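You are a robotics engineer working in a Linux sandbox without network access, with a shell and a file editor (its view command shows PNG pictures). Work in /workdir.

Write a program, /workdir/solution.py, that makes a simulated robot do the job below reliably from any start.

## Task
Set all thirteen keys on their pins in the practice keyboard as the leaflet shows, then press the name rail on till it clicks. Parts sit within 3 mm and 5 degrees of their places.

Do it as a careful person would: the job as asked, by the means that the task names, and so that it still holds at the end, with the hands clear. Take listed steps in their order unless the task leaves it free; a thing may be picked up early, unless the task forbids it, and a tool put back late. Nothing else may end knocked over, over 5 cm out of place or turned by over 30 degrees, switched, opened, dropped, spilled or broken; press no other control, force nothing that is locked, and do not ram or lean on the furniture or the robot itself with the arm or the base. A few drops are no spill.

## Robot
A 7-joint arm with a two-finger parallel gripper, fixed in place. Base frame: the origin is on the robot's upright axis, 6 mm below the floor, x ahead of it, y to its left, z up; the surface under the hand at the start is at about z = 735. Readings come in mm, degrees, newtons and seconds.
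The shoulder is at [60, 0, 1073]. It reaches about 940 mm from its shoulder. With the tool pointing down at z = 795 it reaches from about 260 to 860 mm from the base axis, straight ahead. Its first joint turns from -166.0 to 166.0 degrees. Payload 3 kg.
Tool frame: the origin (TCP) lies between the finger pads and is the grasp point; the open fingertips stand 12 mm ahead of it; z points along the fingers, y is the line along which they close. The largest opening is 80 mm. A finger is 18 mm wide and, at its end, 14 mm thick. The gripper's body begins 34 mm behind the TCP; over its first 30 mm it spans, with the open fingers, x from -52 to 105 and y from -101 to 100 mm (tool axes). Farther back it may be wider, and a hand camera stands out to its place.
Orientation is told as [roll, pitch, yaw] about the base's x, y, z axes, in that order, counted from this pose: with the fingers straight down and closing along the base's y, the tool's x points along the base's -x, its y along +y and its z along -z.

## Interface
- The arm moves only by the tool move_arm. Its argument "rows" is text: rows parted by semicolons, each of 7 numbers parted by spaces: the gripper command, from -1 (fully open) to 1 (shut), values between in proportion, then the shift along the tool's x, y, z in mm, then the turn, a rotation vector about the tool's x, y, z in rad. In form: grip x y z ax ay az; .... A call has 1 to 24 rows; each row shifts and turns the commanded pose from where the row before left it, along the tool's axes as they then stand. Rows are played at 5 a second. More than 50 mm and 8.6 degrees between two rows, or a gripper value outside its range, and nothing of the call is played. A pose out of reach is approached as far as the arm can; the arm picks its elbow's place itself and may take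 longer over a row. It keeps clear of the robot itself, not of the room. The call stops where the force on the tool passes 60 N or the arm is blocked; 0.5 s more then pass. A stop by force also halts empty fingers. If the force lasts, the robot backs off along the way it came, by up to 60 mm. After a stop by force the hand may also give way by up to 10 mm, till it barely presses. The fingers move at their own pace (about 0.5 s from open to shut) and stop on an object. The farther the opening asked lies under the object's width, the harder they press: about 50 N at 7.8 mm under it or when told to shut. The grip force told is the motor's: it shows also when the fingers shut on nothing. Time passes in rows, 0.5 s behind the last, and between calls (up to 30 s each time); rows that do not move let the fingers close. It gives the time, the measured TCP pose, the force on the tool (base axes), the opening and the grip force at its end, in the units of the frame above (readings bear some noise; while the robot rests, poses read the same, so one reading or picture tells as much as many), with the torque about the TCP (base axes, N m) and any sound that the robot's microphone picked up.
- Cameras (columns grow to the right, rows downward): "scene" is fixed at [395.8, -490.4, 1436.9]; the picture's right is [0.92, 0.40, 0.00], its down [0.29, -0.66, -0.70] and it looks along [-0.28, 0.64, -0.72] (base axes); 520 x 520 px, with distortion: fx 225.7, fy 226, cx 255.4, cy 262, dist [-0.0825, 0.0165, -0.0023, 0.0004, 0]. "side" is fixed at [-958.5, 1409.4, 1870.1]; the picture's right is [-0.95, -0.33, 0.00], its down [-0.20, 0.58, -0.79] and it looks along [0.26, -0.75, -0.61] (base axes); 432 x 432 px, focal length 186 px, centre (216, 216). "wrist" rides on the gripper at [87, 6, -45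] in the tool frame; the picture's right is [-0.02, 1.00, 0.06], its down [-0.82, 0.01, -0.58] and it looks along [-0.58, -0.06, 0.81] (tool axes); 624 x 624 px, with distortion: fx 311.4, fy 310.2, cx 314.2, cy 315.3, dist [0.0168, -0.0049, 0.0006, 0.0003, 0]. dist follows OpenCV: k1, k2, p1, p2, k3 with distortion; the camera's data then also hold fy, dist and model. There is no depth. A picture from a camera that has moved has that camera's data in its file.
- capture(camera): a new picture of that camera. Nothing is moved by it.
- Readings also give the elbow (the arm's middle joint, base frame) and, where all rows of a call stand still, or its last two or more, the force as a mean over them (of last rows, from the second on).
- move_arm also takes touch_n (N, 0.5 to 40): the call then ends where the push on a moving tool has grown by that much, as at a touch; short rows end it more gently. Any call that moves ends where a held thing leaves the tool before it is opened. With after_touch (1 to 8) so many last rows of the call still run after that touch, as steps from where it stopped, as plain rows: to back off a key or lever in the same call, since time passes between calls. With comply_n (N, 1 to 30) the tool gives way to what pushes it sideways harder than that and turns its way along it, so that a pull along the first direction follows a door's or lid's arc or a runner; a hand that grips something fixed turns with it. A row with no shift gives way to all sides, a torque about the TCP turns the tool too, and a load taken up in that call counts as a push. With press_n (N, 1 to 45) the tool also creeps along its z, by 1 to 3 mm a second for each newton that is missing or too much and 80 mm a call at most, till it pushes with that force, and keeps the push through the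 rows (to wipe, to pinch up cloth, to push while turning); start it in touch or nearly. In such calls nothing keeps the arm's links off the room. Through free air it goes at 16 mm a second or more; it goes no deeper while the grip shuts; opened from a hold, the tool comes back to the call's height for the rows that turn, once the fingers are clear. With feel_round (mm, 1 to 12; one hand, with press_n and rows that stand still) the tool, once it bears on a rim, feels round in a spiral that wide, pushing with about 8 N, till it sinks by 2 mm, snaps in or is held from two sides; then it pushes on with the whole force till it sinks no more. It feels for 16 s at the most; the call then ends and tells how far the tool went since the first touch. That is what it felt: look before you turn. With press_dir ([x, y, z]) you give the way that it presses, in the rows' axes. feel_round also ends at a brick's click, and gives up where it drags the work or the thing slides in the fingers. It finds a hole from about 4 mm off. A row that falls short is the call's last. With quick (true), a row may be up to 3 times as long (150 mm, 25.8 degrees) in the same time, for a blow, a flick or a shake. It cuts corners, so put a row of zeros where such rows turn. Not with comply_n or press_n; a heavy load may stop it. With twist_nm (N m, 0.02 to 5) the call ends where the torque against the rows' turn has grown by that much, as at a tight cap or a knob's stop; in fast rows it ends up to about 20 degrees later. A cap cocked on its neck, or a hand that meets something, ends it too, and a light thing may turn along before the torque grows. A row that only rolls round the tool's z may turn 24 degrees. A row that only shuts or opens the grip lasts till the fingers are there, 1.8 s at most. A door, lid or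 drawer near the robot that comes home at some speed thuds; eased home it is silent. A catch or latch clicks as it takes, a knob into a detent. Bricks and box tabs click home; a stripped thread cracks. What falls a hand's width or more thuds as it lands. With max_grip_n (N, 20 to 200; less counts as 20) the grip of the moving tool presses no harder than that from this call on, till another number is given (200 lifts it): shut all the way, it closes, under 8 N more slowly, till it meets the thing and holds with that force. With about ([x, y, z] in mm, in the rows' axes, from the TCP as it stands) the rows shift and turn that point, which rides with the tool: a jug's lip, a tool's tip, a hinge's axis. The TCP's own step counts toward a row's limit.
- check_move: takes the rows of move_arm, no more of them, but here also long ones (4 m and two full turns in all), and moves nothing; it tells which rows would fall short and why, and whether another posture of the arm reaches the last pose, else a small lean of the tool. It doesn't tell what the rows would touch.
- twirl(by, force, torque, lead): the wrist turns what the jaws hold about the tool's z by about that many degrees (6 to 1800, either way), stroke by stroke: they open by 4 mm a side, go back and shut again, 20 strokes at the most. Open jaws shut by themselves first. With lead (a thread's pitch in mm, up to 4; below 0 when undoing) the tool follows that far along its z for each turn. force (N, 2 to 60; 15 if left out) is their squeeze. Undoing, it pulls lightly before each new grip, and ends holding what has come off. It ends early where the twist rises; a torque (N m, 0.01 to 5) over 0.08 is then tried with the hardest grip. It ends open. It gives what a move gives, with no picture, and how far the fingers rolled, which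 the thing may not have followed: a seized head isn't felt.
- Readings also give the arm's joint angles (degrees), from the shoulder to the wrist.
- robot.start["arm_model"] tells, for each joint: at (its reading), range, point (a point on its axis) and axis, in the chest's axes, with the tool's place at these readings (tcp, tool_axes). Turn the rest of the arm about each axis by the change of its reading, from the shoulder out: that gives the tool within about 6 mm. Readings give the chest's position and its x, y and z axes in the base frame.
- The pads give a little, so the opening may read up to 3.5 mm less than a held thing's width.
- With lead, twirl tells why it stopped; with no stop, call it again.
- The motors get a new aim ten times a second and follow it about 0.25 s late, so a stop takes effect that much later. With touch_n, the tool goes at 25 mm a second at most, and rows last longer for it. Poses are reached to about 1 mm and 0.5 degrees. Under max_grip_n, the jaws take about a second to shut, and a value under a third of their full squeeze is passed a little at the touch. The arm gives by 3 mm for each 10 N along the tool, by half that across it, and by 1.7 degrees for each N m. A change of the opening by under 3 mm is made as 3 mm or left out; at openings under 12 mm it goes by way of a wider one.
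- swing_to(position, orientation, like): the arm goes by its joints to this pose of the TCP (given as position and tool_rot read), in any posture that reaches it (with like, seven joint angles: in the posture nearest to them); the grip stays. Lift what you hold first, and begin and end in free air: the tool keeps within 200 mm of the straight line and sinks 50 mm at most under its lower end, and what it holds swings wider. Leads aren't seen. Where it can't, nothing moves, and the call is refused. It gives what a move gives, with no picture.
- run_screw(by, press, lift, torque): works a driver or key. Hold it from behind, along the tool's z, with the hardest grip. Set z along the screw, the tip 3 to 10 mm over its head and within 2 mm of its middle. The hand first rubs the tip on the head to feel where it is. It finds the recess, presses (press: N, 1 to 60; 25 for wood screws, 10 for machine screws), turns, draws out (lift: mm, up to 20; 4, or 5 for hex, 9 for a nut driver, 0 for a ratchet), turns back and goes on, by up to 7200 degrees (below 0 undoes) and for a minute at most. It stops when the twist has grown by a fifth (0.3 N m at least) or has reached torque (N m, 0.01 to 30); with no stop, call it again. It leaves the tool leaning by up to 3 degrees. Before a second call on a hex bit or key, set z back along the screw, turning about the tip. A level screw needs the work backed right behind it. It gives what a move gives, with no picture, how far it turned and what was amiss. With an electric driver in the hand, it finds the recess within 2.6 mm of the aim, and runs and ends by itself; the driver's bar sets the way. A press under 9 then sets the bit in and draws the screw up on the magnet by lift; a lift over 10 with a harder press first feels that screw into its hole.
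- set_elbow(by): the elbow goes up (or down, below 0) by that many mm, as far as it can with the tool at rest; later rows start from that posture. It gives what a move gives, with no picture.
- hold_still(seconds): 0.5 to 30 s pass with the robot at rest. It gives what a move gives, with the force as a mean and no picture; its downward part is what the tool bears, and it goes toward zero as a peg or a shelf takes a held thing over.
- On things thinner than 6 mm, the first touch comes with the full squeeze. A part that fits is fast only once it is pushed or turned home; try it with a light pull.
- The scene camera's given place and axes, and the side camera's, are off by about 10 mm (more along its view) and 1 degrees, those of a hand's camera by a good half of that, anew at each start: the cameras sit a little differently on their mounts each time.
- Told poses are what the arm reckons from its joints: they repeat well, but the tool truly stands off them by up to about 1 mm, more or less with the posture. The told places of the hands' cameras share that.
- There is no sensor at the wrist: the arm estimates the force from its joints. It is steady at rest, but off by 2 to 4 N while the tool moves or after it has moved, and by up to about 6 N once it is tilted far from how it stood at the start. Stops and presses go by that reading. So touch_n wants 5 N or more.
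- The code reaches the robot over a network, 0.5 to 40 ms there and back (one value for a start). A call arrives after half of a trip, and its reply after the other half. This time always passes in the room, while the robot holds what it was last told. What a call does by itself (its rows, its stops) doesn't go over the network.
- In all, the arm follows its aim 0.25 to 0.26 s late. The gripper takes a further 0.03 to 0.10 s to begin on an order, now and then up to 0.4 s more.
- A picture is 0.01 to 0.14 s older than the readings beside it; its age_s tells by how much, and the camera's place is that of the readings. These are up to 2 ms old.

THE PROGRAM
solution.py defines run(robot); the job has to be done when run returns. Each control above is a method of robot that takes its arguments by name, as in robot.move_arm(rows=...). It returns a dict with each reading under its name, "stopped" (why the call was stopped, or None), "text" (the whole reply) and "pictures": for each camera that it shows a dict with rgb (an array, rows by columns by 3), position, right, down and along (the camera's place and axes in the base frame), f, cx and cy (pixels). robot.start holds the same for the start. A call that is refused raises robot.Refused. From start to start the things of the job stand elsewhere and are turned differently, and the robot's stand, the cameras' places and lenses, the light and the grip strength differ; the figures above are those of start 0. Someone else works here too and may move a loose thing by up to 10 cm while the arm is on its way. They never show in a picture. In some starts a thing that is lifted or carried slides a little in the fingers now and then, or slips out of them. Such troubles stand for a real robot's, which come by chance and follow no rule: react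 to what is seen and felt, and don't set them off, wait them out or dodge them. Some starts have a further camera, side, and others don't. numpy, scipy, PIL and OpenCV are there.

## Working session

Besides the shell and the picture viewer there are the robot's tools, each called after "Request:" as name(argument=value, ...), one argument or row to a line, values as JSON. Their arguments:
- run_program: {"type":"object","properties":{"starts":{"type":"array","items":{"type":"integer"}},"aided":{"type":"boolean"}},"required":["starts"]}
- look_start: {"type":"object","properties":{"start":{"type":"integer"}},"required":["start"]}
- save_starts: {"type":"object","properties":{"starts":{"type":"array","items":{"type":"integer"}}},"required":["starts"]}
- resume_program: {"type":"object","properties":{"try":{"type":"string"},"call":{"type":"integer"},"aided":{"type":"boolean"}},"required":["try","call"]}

Start 0 reads:
time: 0.0
position: [106.9, 429.9, 994.7]
tool_rot: [0.1, 0.0, -0.1]
force: [0.0, 0.1, 0.1]
torque: [-0.01, 0.01, 0.0]
opening: 80.1
gripper_force: 0.0
joint angles: [74.5, -13.9, 9.3, 146.1, 3.0, 47.5, 81.5]
elbow: [48.2, 6.1, 1398.8]
chest position: [0.1, -0.2, 1073.1]
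chest axes: [[1.0, -0.0005, 0.0], [0.0005, 1.0, 0.0], [0.0, 0.0, 1.0]]
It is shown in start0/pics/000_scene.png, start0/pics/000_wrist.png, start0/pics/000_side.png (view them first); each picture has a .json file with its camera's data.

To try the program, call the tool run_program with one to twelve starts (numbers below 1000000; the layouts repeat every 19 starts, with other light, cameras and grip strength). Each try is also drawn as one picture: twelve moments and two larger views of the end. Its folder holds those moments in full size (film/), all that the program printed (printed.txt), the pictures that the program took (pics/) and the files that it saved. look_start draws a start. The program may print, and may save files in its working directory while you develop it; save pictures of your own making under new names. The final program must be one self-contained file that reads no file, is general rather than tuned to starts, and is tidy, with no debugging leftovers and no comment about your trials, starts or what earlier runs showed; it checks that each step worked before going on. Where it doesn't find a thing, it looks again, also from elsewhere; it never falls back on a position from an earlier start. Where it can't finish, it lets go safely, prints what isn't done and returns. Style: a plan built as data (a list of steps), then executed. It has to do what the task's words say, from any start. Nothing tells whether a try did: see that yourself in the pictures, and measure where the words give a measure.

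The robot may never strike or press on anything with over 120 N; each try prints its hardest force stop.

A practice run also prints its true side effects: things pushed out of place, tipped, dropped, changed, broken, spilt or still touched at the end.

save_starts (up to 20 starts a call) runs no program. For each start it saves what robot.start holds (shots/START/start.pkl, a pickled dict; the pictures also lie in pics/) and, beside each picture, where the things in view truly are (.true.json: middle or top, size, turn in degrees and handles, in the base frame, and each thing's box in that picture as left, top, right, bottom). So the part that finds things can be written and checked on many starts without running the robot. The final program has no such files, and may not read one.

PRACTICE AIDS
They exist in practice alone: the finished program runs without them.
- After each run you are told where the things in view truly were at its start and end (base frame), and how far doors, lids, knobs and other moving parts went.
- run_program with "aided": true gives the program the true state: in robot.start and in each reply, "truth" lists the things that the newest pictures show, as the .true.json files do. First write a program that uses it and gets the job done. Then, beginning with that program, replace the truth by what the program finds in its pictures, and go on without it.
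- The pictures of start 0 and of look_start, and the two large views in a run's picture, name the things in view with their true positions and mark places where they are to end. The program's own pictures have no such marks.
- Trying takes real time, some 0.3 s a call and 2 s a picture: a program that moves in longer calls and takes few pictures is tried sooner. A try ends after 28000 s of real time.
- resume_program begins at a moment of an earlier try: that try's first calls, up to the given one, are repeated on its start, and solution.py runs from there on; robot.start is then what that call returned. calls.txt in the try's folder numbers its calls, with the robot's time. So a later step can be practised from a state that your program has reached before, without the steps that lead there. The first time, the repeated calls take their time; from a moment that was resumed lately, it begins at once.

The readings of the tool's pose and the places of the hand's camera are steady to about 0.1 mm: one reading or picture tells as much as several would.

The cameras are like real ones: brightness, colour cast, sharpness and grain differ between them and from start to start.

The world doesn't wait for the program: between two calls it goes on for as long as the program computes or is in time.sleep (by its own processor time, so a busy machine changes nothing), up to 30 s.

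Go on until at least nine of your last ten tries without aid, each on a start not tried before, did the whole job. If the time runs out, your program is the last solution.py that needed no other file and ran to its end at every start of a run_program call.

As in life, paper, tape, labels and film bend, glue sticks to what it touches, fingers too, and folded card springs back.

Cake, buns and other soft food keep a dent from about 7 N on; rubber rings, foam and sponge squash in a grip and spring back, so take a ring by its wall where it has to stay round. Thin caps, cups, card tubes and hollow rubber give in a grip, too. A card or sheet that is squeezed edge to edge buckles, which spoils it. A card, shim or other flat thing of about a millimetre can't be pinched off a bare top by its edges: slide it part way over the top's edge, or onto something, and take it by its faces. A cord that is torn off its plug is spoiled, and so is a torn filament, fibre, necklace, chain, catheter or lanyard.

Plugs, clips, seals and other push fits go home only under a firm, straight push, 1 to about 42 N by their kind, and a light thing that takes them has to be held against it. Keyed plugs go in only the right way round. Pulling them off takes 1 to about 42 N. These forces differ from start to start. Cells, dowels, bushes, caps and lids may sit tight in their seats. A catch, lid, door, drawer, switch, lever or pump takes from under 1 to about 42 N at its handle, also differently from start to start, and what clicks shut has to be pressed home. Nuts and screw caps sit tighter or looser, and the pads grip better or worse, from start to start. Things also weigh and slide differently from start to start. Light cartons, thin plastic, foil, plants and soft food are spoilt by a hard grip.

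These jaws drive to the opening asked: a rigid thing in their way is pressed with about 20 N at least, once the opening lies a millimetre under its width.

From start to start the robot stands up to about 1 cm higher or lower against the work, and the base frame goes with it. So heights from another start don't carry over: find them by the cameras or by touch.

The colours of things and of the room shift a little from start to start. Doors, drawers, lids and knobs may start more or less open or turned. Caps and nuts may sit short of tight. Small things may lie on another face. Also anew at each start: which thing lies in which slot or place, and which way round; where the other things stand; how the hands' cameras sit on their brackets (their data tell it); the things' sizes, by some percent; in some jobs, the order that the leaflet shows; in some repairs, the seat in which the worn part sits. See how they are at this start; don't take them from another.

```bash
cd /workdir; ls -laR . | head -50; cat start0/pics/*.json; nproc; python3 -c "import cv2, numpy, scipy; print(cv2.__version__, numpy.__version__, scipy.__version__)"
```

```text
.:
total 16
drwxr-xr-x  4 agent agent 4096 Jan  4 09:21 .
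drwxr-xr-x 22 root  root  4096 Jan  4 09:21 ..
drwxr-xr-x  2 agent agent 4096 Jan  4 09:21 pics
drwxr-xr-x  3 agent agent 4096 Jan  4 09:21 start0

./pics:
total 8
drwxr-xr-x 2 agent agent 4096 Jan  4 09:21 .
drwxr-xr-x 4 agent agent 4096 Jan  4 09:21 ..

./start0:
total 12
drwxr-xr-x 3 agent agent 4096 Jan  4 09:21 .
drwxr-xr-x 4 agent agent 4096 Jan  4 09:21 ..
drwxr-xr-x 2 agent agent 4096 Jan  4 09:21 pics

./start0/pics:
total 1288
drwxr-xr-x 2 agent agent   4096 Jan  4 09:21 .
drwxr-xr-x 3 agent agent   4096 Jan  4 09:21 ..
-rw-r--r-- 1 agent agent    274 Jan  1  1970 000_scene.json
-rw-r--r-- 1 agent agent 436479 Jan  1  1970 000_scene.png
-rw-r--r-- 1 agent agent    199 Jan  1  1970 000_side.json
-rw-r--r-- 1 agent agent 310489 Jan  1  1970 000_side.png
-rw-r--r-- 1 agent agent    272 Jan  1  1970 000_wrist.json
-rw-r--r-- 1 agent agent 548015 Jan  1  1970 000_wrist.png
{"position": [395.8, -490.4, 1436.9], "right": [0.9166, 0.3999, 0.0], "down": [0.287, -0.6578, -0.6964], "along": [-0.2784, 0.6383, -0.7177], "f": 225.7, "cx": 255.4, "cy": 262.0, "fy": 226.0, "dist": [-0.0825, 0.0165, -0.0023, 0.0004, 0], "model": "radial", "age_s": 0.046}{"position": [-958.5, 1409.4, 1870.1], "right": [-0.9452, -0.3266, 0.0], "down": [-0.2007, 0.5808, -0.7889], "along": [0.2577, -0.7457, -0.6145], "f": 185.5, "cx": 216.0, "cy": 216.0, "age_s": 0.038}{"position": [20.1, 435.5, 1040.8], "right": [0.0241, 0.9982, -0.056], "down": [0.817, 0.0127, 0.5765], "along": [0.5761, -0.0597, -0.8152], "f": 311.4, "cx": 314.2, "cy": 315.3, "fy": 310.2, "dist": [0.0168, -0.0049, 0.0006, 0.0003, 0], "model": "radial", "age_s": 0.036}2
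4.12.0 2.3.5 1.16.1
```

View /workdir/start0/pics/000_scene.png

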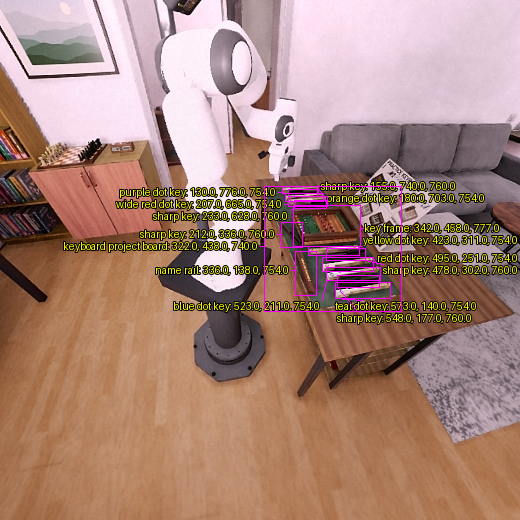

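View /workdir/start0/pics/000_wrist.png

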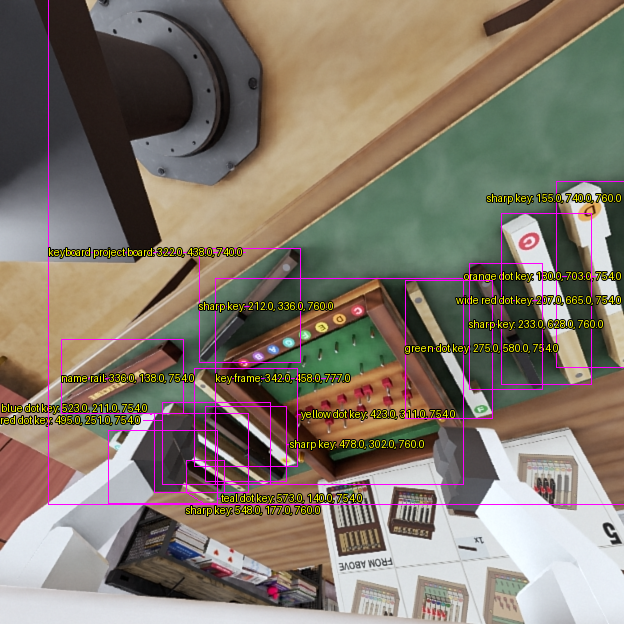

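View /workdir/start0/pics/000_side.png

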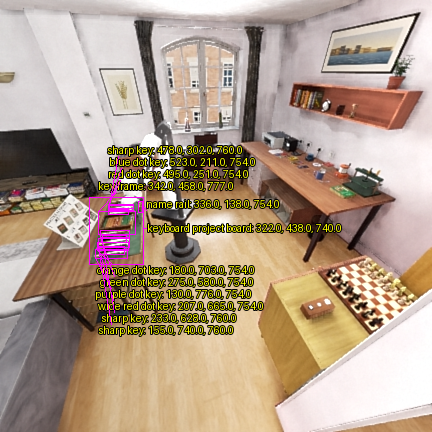

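Request:
save_starts(
  starts=[0,1,2,3,4,5,6,7,8,9,10,11,12,13,14,15,16,17,18,19],
)

```text
shots/0: start.pkl, pics/000_scene.true.json, pics/000_wrist.true.json, pics/000_side.true.json
shots/1: start.pkl, pics/000_scene.true.json, pics/000_wrist.true.json, pics/000_side.true.json
shots/2: start.pkl, pics/000_scene.true.json, pics/000_wrist.true.json, pics/000_side.true.json
shots/3: start.pkl, pics/000_scene.true.json, pics/000_wrist.true.json, pics/000_side.true.json
shots/4: start.pkl, pics/000_scene.true.json, pics/000_wrist.true.json, pics/000_side.true.json
shots/5: start.pkl, pics/000_scene.true.json, pics/000_wrist.true.json, pics/000_side.true.json
shots/6: start.pkl, pics/000_scene.true.json, pics/000_wrist.true.json, pics/000_side.true.json
shots/7: start.pkl, pics/000_scene.true.json, pics/000_wrist.true.json, pics/000_side.true.json
shots/8: start.pkl, pics/000_scene.true.json, pics/000_wrist.true.json, pics/000_side.true.json
shots/9: start.pkl, pics/000_scene.true.json, pics/000_wrist.true.json, pics/000_side.true.json
shots/10: start.pkl, pics/000_scene.true.json, pics/000_wrist.true.json, pics/000_side.true.json
shots/11: start.pkl, pics/000_scene.true.json, pics/000_wrist.true.json, pics/000_side.true.json
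shots/12: start.pkl, pics/000_scene.true.json, pics/000_wrist.true.json, pics/000_side.true.json
shots/13: start.pkl, pics/000_scene.true.json, pics/000_wrist.true.json, pics/000_side.true.json
shots/14: start.pkl, pics/000_scene.true.json, pics/000_wrist.true.json, pics/000_side.true.json
shots/15: start.pkl, pics/000_scene.true.json, pics/000_wrist.true.json, pics/000_side.true.json
shots/16: start.pkl, pics/000_scene.true.json, pics/000_wrist.true.json, pics/000_side.true.json
shots/17: start.pkl, pics/000_scene.true.json, pics/000_wrist.true.json, pics/000_side.true.json
shots/18: start.pkl, pics/000_scene.true.json, pics/000_wrist.true.json, pics/000_side.true.json
shots/19: start.pkl, pics/000_scene.true.json, pics/000_wrist.true.json, pics/000_side.true.json
```

```bash
cd /workdir; ls shots/0/pics; python3 -c "
import json,pickle
for l in json.load(open('shots/0/pics/000_scene.true.json')).items() if isinstance(json.load(open('shots/0/pics/000_scene.true.json')),dict) else json.load(open('shots/0/pics/000_scene.true.json')): print(l)
s=pickle.load(open('shots/0/start.pkl','rb'))
for k,v in s.items():
    if k!='pictures': print(k,v)
for k,v in s['pictures'].items(): print(k,{a:(b if a!='rgb' else b.shape) for a,b in v.items()})
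"
```

```text
000_scene.json
000_scene.png
000_scene.true.json
000_side.json
000_side.png
000_side.true.json
000_wrist.json
000_wrist.png
000_wrist.true.json
('time_s', 0.0)
('things', [{'name': 'key frame', 'centre': [342.0, 458.0, 777.0], 'size': [217.0, 260.0, 66.0], 'yaw': -59.0, 'tilt': 0, 'foot_top_z': [744.0, 810.0], 'box': [293, 205, 360, 246]}, {'name': 'red dot key', 'centre': [495.0, 251.0, 754.0], 'size': [21.0, 226.0, 21.0], 'yaw': -55.0, 'tilt': 0, 'foot_top_z': [744.0, 765.0], 'box': [322, 257, 373, 271]}, {'name': 'orange dot key', 'centre': [180.0, 703.0, 754.0], 'size': [21.0, 226.0, 21.0], 'yaw': -55.0, 'tilt': 0, 'foot_top_z': [744.0, 765.0], 'box': [285, 193, 323, 201]}, {'name': 'yellow dot key', 'centre': [423.0, 311.0, 754.0], 'size': [21.0, 226.0, 21.0], 'yaw': 121.0, 'tilt': 0, 'foot_top_z': [744.0, 765.0], 'box': [308, 246, 359, 255]}, {'name': 'green dot key', 'centre': [275.0, 580.0, 754.0], 'size': [21.0, 226.0, 21.0], 'yaw': 121.0, 'tilt': 0, 'foot_top_z': [744.0, 765.0]}, {'name': 'teal dot key', 'centre': [573.0, 140.0, 754.0], 'size': [21.0, 226.0, 21.0], 'yaw': -55.0, 'tilt': 0, 'foot_top_z': [744.0, 765.0], 'box': [335, 282, 390, 298]}, {'name': 'blue dot key', 'centre': [523.0, 211.0, 754.0], 'size': [21.0, 226.0, 21.0], 'yaw': -55.0, 'tilt': 0, 'foot_top_z': [744.0, 765.0], 'box': [326, 267, 380, 280]}, {'name': 'purple dot key', 'centre': [130.0, 776.0, 754.0], 'size': [21.0, 226.0, 21.0], 'yaw': -55.0, 'tilt': 0, 'foot_top_z': [744.0, 765.0], 'box': [282, 186, 318, 193]}, {'name': 'wide red dot key', 'centre': [207.0, 665.0, 754.0], 'size': [21.0, 226.0, 21.0], 'yaw': -55.0, 'tilt': 0, 'foot_top_z': [744.0, 765.0], 'box': [288, 196, 327, 206]}, {'name': 'sharp key', 'centre': [233.0, 628.0, 760.0], 'size': [11.0, 177.0, 32.0], 'yaw':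 125.0, 'tilt': 0, 'foot_top_z': [744.0, 776.0], 'box': [294, 200, 326, 208]}, {'name': 'sharp key', 'centre': [478.0, 302.0, 760.0], 'size': [11.0, 177.0, 32.0], 'yaw': 125.0, 'tilt': 0, 'foot_top_z': [744.0, 776.0], 'box': [326, 248, 365, 260]}, {'name': 'sharp key', 'centre': [155.0, 740.0, 760.0], 'size': [11.0, 177.0, 32.0], 'yaw': -55.0, 'tilt': 0, 'foot_top_z': [744.0, 776.0], 'box': [288, 189, 317, 196]}, {'name': 'sharp key', 'centre': [548.0, 177.0, 760.0], 'size': [11.0, 177.0, 32.0], 'yaw': -55.0, 'tilt': 0, 'foot_top_z': [744.0, 776.0], 'box': [337, 275, 379, 287]}, {'name': 'sharp key', 'centre': [212.0, 336.0, 760.0], 'size': [11.0, 177.0, 32.0], 'yaw': 48.0, 'tilt': 0, 'foot_top_z': [744.0, 776.0], 'box': [281, 222, 302, 247]}, {'name': 'name rail', 'centre': [336.0, 138.0, 754.0], 'size': [217.0, 21.0, 26.0], 'yaw': 121.0, 'tilt': 90, 'foot_top_z': [744.0, 765.0], 'box': [295, 251, 316, 295]}, {'name': 'keyboard project board', 'centre': [322.0, 438.0, 740.0], 'size': [859.0, 364.0, 9.0], 'yaw': -55.0, 'tilt': 0, 'foot_top_z': [735.0, 744.0], 'box': [264, 186, 401, 311]}])
stopped None
text time: 0.0
position: [106.9, 429.9, 994.7]
tool_rot: [0.1, 0.0, -0.1]
force: [0.0, 0.1, 0.1]
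torque: [-0.01, 0.01, 0.0]
opening: 80.1
gripper_force: 0.0
joint angles: [74.5, -13.9, 9.3, 146.1, 3.0, 47.5, 81.5]
elbow: [48.2, 6.1, 1398.8]
chest position: [0.1, -0.2, 1073.1]
chest axes: [[1.0, -0.0005, 0.0], [0.0005, 1.0, 0.0], [0.0, 0.0, 1.0]]
time 0.0
position [106.9, 429.9, 994.7]
tool_rot [0.1, 0.0, -0.1]
force [0.0, 0.1, 0.1]
torque [-0.01, 0.01, 0.0]
opening 80.1
gripper_force 0.0
joint angles [74.5, -13.9, 9.3, 146.1, 3.0, 47.5, 81.5]
elbow [48.2, 6.1, 1398.8]
chest position [0.1, -0.2, 1073.1]
chest axes [[1.0, -0.0005, 0.0], [0.0005, 1.0, 0.0], [0.0, 0.0, 1.0]]
arm_model {'at': [74.51, -13.93, 9.3, 146.14, 3.03, 47.52, 81.54], 'range': [[-164.0, 164.0], [-99.0, 99.0], [-164.0, 164.0], [6.0, 174.0], [-164.0, 164.0], [-33.0, 179.0], [-209.0, 119.0]], 'point': [[60.0, 0.0, 0.0], [60.0, 0.0, 0.0], [39.7, -73.3, 306.7], [47.9, 6.4, 326.3], [93.7, 342.6, 128.5], [93.7, 342.6, 128.5], [106.8, 429.9, 21.7]], 'axis': [[0.0, 0.0, 1.0], [-0.9637, 0.267, 0.0], [-0.0643, -0.232, 0.9706], [-0.9929, 0.1124, -0.0389], [0.1091, 0.731, -0.6736], [-0.989, 0.1478, 0.0002], [0.0002, 0.0022, -1.0]], 'slides': [False, False, False, False, False, False, False], 'tcp': [106.8, 430.1, -78.3], 'tool_axes': [[-1.0, 0.0007, -0.0001], [0.0007, 1.0, 0.0022], [0.0002, 0.0022, -1.0]]}
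scene {'position': array([ 395.8, -490.4, 1436.9]), 'right': array([0.9166, 0.3999, 0.    ]), 'down': array([ 0.287 , -0.6578, -0.6964]), 'along': array([-0.2784,  0.6383, -0.7177]), 'f': 225.7, 'cx': 255.4, 'cy': 262.0, 'fy': 226.0, 'dist': array([-0.0825,  0.0165, -0.0023,  0.0004,  0.    ]), 'model': 'radial', 'age_s': 0.046, 'rgb': (520, 520, 3)}
wrist {'position': array([  20.1,  435.5, 1040.8]), 'right': array([ 0.0241,  0.9982, -0.056 ]), 'down': array([0.817 , 0.0127, 0.5765]), 'along': array([ 0.5761, -0.0597, -0.8152]), 'f': 311.4, 'cx': 314.2, 'cy': 315.3, 'fy': 310.2, 'dist': array([ 0.0168, -0.0049,  0.0006,  0.0003,  0.    ]), 'model': 'radial', 'age_s': 0.036, 'rgb': (624, 624, 3)}
side {'position': array([-958.5, 1409.4, 1870.1]), 'right': array([-0.9452, -0.3266,  0.    ]), 'down': array([-0.2007,  0.5808, -0.7889]), 'along': array([ 0.2577, -0.7457, -0.6145]), 'f': 185.5, 'cx': 216.0, 'cy': 216.0, 'age_s': 0.038, 'rgb': (432, 432, 3)}
```

View /workdir/shots/0/pics/000_wrist.png

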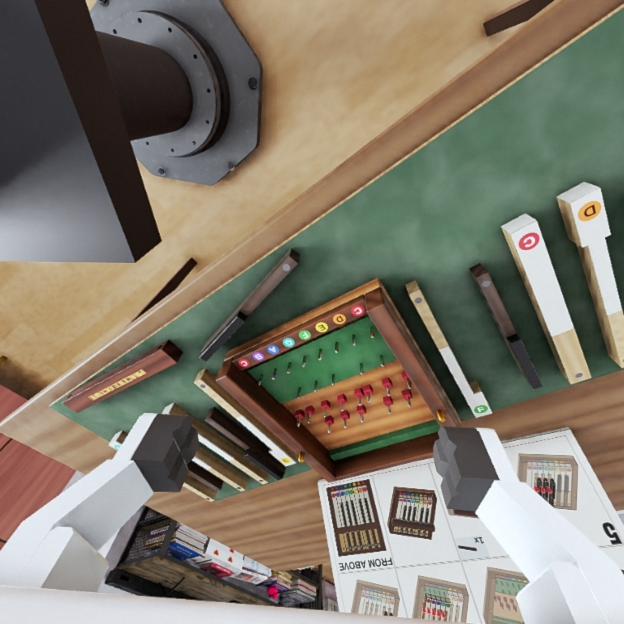

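```bash
cd /workdir; cat > survey.py <<'E'
import json,pickle,numpy as np,glob,sys
from PIL import Image
for s in range(20):
    th={}
    al=[]
    for c in ['scene','wrist','side']:
        try: t=json.load(open(f'shots/{s}/pics/000_{c}.true.json'))['things']
        except: continue
        for x in t:
            k=(x['name'],tuple(x.get('centre',x.get('top',[]))))
            th[k]=x
    st=pickle.load(open(f'shots/{s}/start.pkl','rb'))
    print('== start',s,st['position'],st['tool_rot'],list(st['pictures']), st['joint angles'])
    B=[x for x in th.values() if 'board' in x['name']][0]
    a=np.radians(B['yaw']);R=np.array([[np.cos(a),np.sin(a)],[-np.sin(a),np.cos(a)]])
    print('   board',B['centre'],B['size'],B['yaw'],B['foot_top_z'], 'base in board', (R@(-np.array(B['centre'][:2]))).round())
    L=[]
    for x in th.values():
        if x is B: continue
        p=R@(np.array(x['centre'][:2])-B['centre'][:2])
        L.append((p[0],f"{x['name'].replace(' dot key','').replace(' key','')}({p[0]:.0f},{p[1]:.0f},{(x['yaw']-B['yaw']+180)%360-180:.0f}"+(f",t{x['tilt']}" if x['tilt'] else '')+")"+(str(x['size']) if x['name'] in('key frame','name rail','red dot key') else '')))
    print('   ',' '.join(l[1] for l in sorted(L)))
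E
python3 survey.py
python3 -c "
from PIL import Image
for c,n in (('wrist',400),('scene',400)):
    im=Image.new('RGB',(5*n,4*n))
    for s in range(20): im.paste(Image.open(f'shots/{s}/pics/000_{c}.png').resize((n,n)),(s%5*n,s//5*n))
    im.save(f'all_{c}.png')
"
```

```text
== start 0 [106.9, 429.9, 994.7] [0.1, 0.0, -0.1] ['scene', 'wrist', 'side'] [74.5, -13.9, 9.3, 146.1, 3.0, 47.5, 81.5]
   board [322.0, 438.0, 740.0] [859.0, 364.0, 9.0] -55.0 [735.0, 744.0] base in board [ 174. -515.]
    purple(-387,37,0) sharp(-343,36,0) orange(-299,36,0) wide red(-252,36,0) sharp(-207,36,-180) green(-143,43,176) key frame(-5,28,-4)[217.0, 260.0, 66.0] sharp(20,-149,103) yellow(162,10,176) sharp(201,50,-180) red(252,34,0)[21.0, 226.0, 21.0] name rail(254,-161,176,t90)[217.0, 21.0, 26.0] blue(301,34,0) sharp(343,35,0) teal(388,35,0)
== start 1 [392.2, 400.0, 1048.9] [0.0, -0.1, 0.0] ['scene', 'wrist', 'side'] [49.7, -3.4, 0.6, 126.0, 0.0, 57.3, 50.3]
   board [270.0, 465.0, 728.0] [880.0, 343.0, 9.0] -49.0 [724.0, 733.0] base in board [ 174. -509.]
    purple(-397,35,0) sharp(-352,36,0) orange(-306,35,0) wide red(-258,34,0) sharp(-212,35,2) yellow(-157,16,15) sharp(-155,-153,-90) key frame(19,34,-2)[214.0, 257.0, 65.0] green(155,32,170) sharp(210,5,-174) red(259,32,0)[21.0, 223.0, 20.0] name rail(267,-135,169)[214.0, 20.0, 26.0] blue(308,31,0) sharp(353,32,0) teal(397,31,0)
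== start 2 [432.4, 355.3, 993.4] [0.0, 0.0, 0.0] ['scene', 'wrist', 'side'] [42.9, 0.0, 0.7, 130.9, 0.0, 49.2, 43.7]
   board [453.0, 267.0, 739.0] [913.0, 364.0, 9.0] -79.0 [734.0, 743.0] base in board [ 176. -496.]
    sharp(-366,36,0) yellow(-318,36,179) wide red(-268,36,0) green(-225,-152,-88) sharp(-220,37,0) orange(-155,28,9) sharp(-18,-154,102) key frame(-5,21,7)[224.0, 269.0, 68.0] purple(152,38,-178) sharp(220,37,-180) red(268,36,0)[22.0, 234.0, 21.0] name rail(313,-139,175,t90)[224.0, 21.0, 27.0] blue(318,123,176) sharp(365,36,0) teal(411,35,0)
== start 3 [422.3, 285.6, 1012.2] [0.0, 0.0, 0.1] ['scene', 'wrist', 'side'] [38.1, -10.5, 0.1, 139.8, 0.1, 50.7, 38.2]
   board [359.0, 483.0, 732.0] [883.0, 364.0, 9.0] -59.0 [728.0, 737.0] base in board [ 229. -556.]
    purple(-398,37,0) sharp(-353,38,0) orange(-307,36,0) wide red(-259,37,0) sharp(-191,30,-3) yellow(-137,36,179) key frame(10,8,3)[214.0, 257.0, 65.0] sharp(108,-171,-93) green(169,101,165) sharp(214,42,-177) red(260,34,0)[21.0, 223.0, 20.0] blue(309,33,0) name rail(352,-152,7,t90)[214.0, 20.0, 26.0] sharp(353,34,0) teal(399,33,0)
== start 4 [403.2, 165.4, 1066.9] [0.0, 0.0, 0.0] ['scene', 'wrist', 'side'] [23.5, -29.3, 2.1, 148.4, 1.2, 60.8, 24.7]
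   board [479.0, 128.0, 730.0] [869.0, 351.0, 9.0] -92.0 [725.0, 734.0] base in board [ 145. -474.]
    purple(-392,34,0) sharp(-347,35,0) orange(-302,34,0) wide red(-255,34,0) sharp(-210,30,173) sharp(-172,-125,-83) green(-157,40,8) key frame(-0,36,0)[226.0, 271.0, 69.0] yellow(162,13,-180) sharp(197,44,174) name rail(254,-156,176,t90)[226.0, 22.0, 27.0] red(255,34,0)[22.0, 235.0, 22.0] blue(304,35,0) sharp(347,35,0) teal(472,66,-80,t90)
== start 5 [201.3, 486.8, 1072.7] [0.0, 0.0, -0.1] ['scene', 'wrist', 'side'] [72.7, -6.9, 1.1, 126.4, 0.1, 60.5, 73.8]
   board [249.0, 535.0, 741.0] [867.0, 348.0, 8.0] -43.0 [737.0, 745.0] base in board [ 183. -561.]
    purple(-391,32,0) sharp(-346,33,0) orange(-302,32,0) wide red(-254,32,0) sharp(-209,33,-180) yellow(-169,19,5) sharp(-0,-136,91) key frame(-0,37,0)[229.0, 274.0, 70.0] green(156,47,-178) sharp(209,35,-173) red(255,35,0)[22.0, 239.0, 22.0] name rail(271,-153,-169,t90)[229.0, 22.0, 28.0] blue(304,35,0) sharp(347,36,0) teal(391,35,0)
== start 6 [489.7, 114.0, 1010.9] [0.1, 0.0, -0.1] ['scene', 'wrist', 'side'] [14.6, -13.2, 0.2, 142.9, 0.1, 50.3, 14.8]Traceback (most recent call last):
  File "/workdir/survey.py", line 14, in <module>
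    B=[x for x in th.values() if 'board' in x['name']][0]
      ~~~~~~~~~~~~~~~~~~~~~~~~~~~~~~~~~~~~~~~~~~~~~~~~^^^
IndexError: list index out of range
```

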